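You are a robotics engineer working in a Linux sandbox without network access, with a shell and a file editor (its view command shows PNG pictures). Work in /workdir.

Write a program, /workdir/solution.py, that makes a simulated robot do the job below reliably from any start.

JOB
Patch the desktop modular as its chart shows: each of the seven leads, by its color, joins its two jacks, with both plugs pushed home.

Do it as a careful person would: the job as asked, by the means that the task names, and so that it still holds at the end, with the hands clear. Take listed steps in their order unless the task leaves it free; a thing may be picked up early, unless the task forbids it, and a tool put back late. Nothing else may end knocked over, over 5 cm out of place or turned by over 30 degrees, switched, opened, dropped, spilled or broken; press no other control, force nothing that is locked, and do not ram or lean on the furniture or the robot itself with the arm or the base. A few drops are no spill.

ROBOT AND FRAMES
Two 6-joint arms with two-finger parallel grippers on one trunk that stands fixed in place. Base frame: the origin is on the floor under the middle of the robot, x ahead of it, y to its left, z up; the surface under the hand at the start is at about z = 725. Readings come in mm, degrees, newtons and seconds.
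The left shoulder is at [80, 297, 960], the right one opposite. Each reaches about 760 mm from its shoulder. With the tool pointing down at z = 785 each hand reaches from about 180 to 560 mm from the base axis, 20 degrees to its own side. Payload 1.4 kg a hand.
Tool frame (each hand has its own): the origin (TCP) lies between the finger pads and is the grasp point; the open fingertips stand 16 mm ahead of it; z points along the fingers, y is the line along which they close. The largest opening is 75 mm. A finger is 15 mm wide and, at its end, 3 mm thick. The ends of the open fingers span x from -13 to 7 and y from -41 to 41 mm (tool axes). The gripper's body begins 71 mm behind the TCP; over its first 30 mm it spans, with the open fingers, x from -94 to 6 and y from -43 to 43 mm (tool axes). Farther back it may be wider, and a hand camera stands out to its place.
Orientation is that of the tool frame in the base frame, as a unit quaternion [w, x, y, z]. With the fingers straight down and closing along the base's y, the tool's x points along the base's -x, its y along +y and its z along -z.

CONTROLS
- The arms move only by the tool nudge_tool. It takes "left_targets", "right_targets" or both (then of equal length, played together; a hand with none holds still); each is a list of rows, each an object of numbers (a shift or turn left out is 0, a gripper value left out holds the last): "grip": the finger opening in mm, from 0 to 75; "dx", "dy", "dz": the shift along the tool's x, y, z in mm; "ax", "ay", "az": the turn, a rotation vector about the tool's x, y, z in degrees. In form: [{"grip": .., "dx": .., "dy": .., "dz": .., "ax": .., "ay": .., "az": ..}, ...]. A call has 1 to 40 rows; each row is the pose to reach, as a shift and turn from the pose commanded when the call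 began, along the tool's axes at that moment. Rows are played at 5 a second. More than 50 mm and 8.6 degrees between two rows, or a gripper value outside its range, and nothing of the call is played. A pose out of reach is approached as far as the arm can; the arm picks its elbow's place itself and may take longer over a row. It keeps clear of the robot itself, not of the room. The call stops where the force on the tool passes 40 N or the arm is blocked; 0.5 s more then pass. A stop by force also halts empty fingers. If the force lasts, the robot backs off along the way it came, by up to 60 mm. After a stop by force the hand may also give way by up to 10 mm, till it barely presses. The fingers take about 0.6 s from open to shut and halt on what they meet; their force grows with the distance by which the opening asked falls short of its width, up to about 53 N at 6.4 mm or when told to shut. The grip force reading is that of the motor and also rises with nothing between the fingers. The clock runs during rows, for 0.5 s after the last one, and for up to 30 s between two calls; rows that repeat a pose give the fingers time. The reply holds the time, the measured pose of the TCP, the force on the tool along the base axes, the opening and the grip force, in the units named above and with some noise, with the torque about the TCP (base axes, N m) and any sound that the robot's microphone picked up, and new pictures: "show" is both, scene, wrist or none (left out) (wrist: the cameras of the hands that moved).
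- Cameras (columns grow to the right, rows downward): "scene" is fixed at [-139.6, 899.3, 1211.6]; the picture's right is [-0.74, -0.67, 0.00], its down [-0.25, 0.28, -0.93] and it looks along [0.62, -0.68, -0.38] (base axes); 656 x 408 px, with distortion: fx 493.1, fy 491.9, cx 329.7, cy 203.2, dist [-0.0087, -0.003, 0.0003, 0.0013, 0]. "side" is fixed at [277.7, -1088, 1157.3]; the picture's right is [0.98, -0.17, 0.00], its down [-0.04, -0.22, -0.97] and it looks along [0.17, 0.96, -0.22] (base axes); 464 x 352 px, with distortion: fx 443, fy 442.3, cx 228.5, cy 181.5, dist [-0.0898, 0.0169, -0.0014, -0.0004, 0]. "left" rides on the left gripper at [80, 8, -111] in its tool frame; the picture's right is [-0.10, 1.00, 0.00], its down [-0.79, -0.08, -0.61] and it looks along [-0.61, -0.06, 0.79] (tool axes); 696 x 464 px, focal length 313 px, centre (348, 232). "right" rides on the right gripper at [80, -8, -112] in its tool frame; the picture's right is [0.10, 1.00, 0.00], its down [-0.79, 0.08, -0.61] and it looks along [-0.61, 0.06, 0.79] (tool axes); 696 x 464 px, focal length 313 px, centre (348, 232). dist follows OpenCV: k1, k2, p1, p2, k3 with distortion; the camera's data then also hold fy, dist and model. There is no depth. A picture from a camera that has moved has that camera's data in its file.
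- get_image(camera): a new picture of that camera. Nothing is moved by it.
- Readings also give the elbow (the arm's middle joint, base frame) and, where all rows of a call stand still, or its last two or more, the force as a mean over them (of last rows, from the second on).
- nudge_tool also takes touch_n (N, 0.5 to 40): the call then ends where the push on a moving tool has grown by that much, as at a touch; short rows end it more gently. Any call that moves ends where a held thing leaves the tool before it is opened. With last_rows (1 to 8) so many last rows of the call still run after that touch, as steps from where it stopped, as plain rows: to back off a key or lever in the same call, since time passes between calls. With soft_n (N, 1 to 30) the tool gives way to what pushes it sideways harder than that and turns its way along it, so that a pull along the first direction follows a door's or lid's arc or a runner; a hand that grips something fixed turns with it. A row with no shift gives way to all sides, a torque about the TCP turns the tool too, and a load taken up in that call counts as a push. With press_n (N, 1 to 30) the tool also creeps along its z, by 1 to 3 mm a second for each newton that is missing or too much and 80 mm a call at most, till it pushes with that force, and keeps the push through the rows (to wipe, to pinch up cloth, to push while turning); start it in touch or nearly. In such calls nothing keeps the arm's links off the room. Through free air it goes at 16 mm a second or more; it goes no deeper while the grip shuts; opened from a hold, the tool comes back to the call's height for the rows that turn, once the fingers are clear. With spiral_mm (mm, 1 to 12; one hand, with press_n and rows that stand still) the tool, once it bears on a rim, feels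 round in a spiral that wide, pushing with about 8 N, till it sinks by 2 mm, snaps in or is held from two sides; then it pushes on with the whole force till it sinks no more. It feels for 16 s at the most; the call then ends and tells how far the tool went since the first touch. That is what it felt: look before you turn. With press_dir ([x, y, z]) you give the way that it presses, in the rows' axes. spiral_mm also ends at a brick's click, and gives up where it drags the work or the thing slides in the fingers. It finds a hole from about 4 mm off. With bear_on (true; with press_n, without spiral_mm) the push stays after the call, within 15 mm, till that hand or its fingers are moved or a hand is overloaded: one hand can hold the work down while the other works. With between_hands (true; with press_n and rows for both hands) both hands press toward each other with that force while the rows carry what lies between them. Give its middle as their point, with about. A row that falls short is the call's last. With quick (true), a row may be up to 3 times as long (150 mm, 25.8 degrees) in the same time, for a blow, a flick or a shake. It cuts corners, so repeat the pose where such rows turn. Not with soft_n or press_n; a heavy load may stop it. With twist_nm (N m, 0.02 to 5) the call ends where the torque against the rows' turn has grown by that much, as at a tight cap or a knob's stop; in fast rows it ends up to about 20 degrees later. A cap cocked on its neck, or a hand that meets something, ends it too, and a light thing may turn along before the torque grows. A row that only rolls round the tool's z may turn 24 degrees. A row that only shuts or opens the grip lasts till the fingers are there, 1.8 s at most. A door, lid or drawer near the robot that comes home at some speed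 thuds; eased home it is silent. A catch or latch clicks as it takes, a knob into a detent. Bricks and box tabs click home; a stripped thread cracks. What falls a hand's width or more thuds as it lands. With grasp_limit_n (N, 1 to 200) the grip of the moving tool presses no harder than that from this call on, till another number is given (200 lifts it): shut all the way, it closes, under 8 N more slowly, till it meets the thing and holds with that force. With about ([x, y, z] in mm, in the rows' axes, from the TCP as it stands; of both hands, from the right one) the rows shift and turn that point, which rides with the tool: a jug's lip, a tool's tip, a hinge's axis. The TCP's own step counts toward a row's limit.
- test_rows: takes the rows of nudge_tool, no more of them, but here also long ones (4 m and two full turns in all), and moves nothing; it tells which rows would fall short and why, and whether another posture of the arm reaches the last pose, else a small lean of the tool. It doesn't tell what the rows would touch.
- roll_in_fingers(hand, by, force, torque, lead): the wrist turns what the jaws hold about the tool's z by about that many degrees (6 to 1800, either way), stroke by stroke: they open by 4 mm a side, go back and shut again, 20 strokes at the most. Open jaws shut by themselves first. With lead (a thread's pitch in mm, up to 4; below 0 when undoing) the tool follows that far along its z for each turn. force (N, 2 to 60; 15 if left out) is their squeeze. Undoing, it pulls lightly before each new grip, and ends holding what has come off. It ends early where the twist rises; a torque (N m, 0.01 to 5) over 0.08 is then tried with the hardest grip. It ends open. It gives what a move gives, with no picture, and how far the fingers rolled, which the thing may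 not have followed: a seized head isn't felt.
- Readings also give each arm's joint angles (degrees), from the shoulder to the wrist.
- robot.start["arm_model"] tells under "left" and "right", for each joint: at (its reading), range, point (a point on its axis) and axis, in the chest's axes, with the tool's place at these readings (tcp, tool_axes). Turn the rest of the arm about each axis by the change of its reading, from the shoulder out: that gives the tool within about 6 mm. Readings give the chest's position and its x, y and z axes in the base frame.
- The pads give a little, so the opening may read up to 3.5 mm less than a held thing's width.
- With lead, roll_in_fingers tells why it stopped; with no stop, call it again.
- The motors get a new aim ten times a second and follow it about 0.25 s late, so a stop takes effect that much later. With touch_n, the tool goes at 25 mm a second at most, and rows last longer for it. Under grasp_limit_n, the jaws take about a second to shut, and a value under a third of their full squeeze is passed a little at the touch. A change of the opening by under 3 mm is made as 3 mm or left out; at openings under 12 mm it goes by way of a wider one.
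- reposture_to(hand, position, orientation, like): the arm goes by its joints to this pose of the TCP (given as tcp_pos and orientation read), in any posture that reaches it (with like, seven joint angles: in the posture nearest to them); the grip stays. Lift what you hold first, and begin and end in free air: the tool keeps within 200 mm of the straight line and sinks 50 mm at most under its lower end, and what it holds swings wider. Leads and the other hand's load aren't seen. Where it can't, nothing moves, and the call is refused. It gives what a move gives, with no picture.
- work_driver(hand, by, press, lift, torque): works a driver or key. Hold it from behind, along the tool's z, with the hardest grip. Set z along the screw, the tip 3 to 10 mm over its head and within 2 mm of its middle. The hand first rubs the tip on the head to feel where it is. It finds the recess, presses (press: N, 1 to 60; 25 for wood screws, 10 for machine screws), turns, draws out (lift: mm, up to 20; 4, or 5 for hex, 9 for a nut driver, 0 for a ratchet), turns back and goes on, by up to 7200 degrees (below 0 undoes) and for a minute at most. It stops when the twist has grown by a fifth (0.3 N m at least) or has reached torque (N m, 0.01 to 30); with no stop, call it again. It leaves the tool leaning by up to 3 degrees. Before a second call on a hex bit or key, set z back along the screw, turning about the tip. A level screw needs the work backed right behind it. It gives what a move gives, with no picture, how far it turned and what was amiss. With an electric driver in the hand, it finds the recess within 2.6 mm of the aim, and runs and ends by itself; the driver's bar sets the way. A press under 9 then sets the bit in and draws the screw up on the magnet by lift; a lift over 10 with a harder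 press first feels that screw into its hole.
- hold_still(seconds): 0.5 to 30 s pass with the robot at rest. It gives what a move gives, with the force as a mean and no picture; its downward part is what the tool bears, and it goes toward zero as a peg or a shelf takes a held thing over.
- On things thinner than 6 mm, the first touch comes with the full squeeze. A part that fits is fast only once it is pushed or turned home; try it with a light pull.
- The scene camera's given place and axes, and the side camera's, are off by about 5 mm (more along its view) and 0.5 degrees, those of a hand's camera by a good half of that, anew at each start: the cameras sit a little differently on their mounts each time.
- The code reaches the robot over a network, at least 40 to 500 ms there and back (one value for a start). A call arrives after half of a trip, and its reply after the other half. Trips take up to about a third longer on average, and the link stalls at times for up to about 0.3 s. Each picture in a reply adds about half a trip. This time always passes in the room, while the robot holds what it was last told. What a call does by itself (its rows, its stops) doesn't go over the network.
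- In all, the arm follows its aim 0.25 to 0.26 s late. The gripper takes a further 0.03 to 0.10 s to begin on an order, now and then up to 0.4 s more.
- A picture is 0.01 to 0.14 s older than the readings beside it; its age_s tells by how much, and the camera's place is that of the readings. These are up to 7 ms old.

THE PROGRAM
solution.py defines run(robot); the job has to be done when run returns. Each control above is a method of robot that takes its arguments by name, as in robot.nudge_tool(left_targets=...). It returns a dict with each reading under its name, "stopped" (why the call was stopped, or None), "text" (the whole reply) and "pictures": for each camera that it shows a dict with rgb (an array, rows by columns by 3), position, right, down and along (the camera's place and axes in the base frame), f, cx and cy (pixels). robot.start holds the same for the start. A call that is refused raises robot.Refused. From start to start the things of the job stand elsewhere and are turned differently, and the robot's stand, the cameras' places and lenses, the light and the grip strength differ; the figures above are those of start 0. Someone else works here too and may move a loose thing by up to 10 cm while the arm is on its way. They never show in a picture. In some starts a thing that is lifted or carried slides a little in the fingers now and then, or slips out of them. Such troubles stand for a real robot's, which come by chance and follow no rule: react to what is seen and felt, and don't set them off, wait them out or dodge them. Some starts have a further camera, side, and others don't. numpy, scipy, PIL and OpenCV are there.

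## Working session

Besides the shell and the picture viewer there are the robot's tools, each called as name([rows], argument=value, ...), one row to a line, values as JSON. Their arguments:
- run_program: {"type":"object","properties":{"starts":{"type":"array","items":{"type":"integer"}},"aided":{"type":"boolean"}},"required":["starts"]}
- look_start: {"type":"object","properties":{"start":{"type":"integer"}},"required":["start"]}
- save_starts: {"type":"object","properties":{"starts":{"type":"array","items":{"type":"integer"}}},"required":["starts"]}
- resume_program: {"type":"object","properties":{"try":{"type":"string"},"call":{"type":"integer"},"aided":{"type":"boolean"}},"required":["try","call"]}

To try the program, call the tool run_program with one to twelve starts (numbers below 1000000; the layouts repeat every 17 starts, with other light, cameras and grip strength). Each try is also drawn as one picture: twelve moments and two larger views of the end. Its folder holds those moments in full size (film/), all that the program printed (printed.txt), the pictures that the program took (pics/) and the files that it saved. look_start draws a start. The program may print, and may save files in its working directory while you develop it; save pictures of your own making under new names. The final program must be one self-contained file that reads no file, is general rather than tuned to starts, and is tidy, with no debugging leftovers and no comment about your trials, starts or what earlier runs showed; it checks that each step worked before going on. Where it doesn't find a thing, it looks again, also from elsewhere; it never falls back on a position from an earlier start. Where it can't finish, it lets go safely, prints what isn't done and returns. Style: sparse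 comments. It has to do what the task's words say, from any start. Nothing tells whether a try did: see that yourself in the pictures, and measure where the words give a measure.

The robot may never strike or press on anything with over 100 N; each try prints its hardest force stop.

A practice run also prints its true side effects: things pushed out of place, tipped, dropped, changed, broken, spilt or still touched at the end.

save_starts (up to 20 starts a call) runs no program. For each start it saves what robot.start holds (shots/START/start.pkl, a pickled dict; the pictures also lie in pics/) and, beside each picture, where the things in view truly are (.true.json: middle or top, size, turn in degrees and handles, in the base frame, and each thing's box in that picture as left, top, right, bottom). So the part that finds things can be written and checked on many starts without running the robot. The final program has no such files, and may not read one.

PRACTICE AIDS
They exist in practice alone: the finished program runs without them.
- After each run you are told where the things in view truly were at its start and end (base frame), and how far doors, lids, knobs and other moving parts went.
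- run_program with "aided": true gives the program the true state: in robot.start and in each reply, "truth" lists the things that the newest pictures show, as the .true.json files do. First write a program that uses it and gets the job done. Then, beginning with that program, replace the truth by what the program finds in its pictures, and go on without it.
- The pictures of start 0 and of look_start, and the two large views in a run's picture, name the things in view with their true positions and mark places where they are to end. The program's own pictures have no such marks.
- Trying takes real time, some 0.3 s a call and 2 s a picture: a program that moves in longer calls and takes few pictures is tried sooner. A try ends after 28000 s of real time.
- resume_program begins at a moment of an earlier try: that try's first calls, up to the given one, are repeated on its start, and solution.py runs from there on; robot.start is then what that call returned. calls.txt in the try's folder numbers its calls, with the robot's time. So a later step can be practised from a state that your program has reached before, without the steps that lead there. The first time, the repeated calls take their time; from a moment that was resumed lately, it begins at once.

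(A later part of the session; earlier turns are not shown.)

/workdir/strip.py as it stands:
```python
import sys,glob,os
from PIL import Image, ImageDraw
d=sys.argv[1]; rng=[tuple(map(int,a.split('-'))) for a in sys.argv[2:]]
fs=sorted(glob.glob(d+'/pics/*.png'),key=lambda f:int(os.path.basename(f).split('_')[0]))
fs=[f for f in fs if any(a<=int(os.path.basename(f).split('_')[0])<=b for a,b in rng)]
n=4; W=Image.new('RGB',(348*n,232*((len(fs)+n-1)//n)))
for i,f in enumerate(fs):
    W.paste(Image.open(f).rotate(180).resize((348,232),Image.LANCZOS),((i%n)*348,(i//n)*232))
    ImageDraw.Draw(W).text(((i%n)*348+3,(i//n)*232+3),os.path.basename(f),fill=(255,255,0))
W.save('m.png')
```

View /workdir/m1.png

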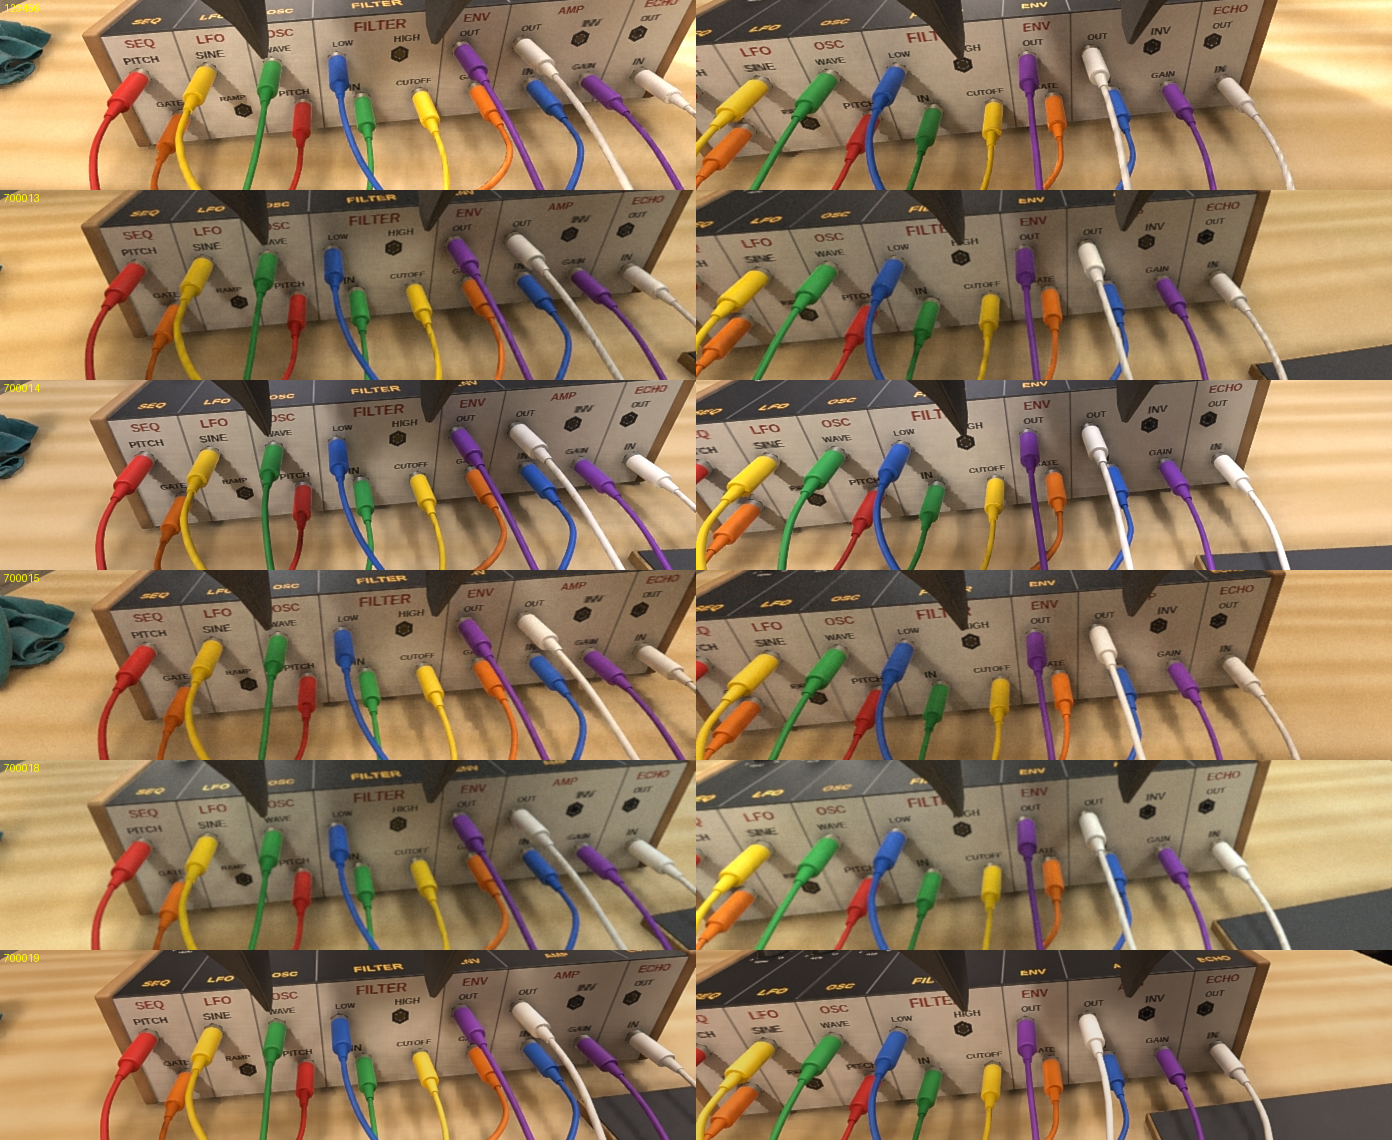

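View /workdir/m2.png

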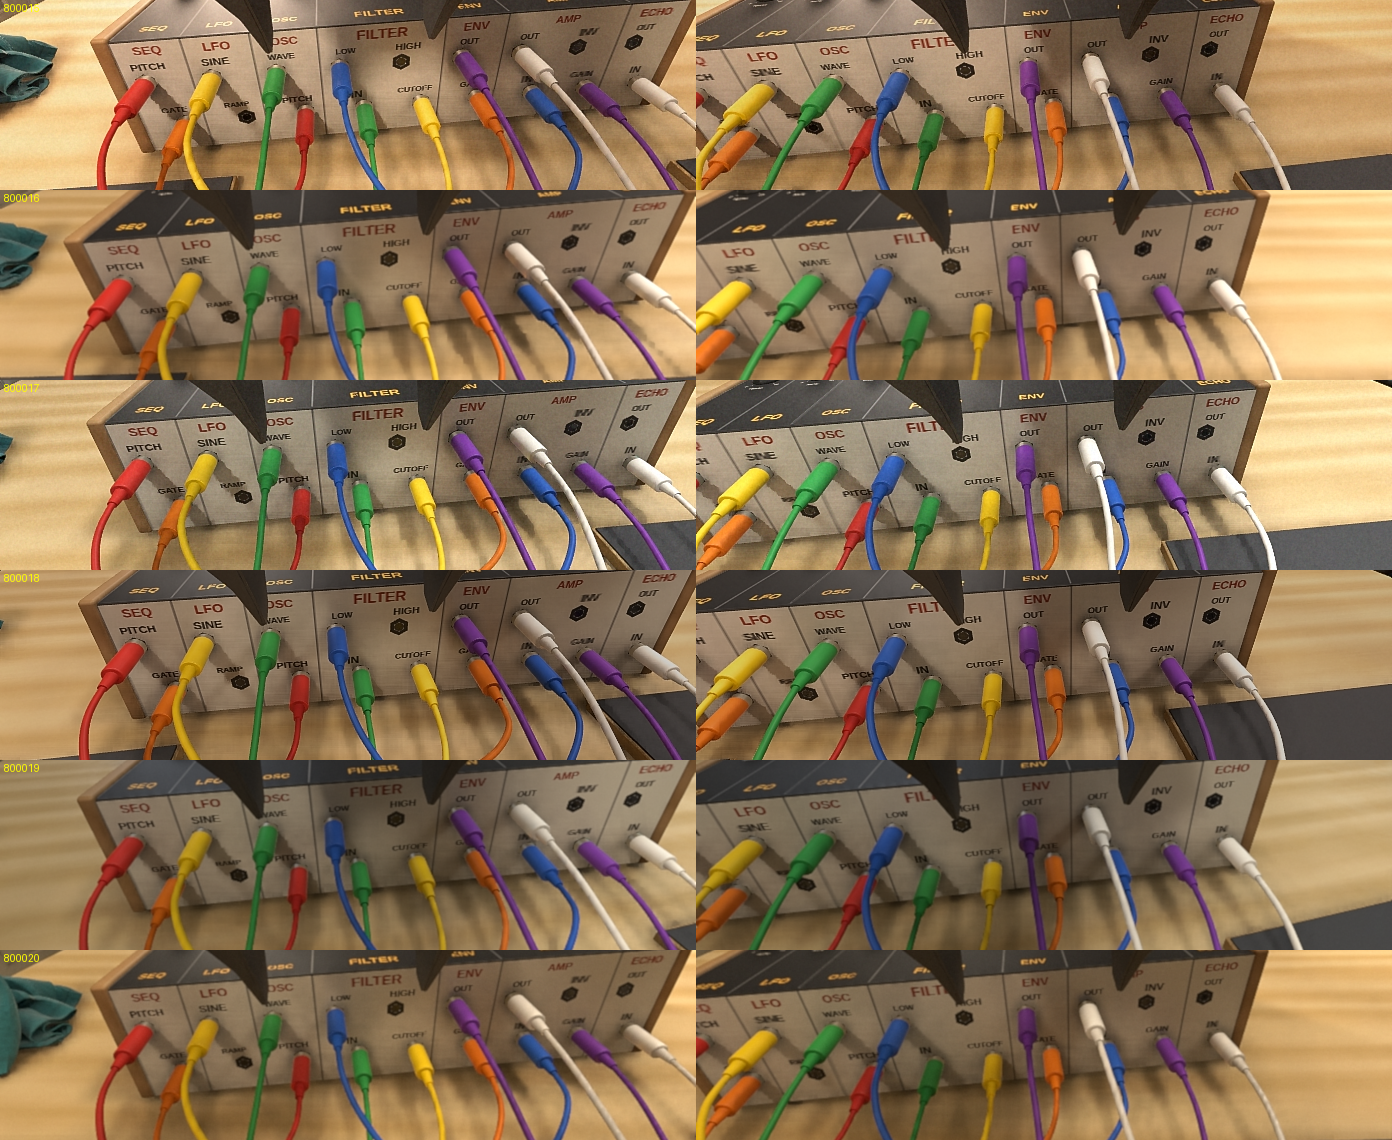

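```bash
cd /workdir && python3 strip.py runs/034_start123456 745-790 && python3 -c "
from PIL import Image
im=Image.open('m.png'); im.resize((im.width*2//3,im.height*2//3)).save('m.png')"
```

```text
(no output)
```

View /workdir/m.png

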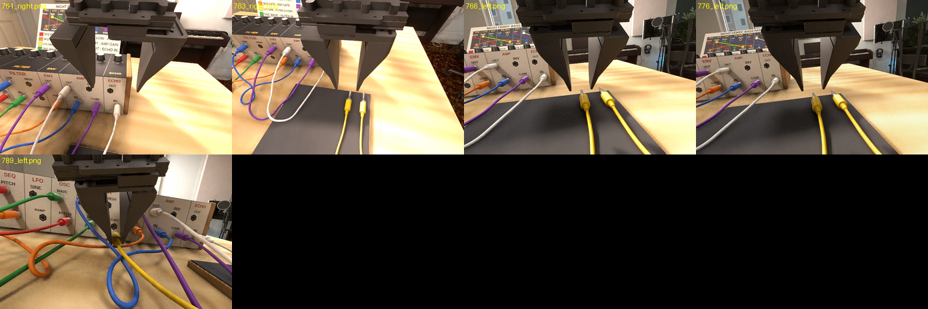

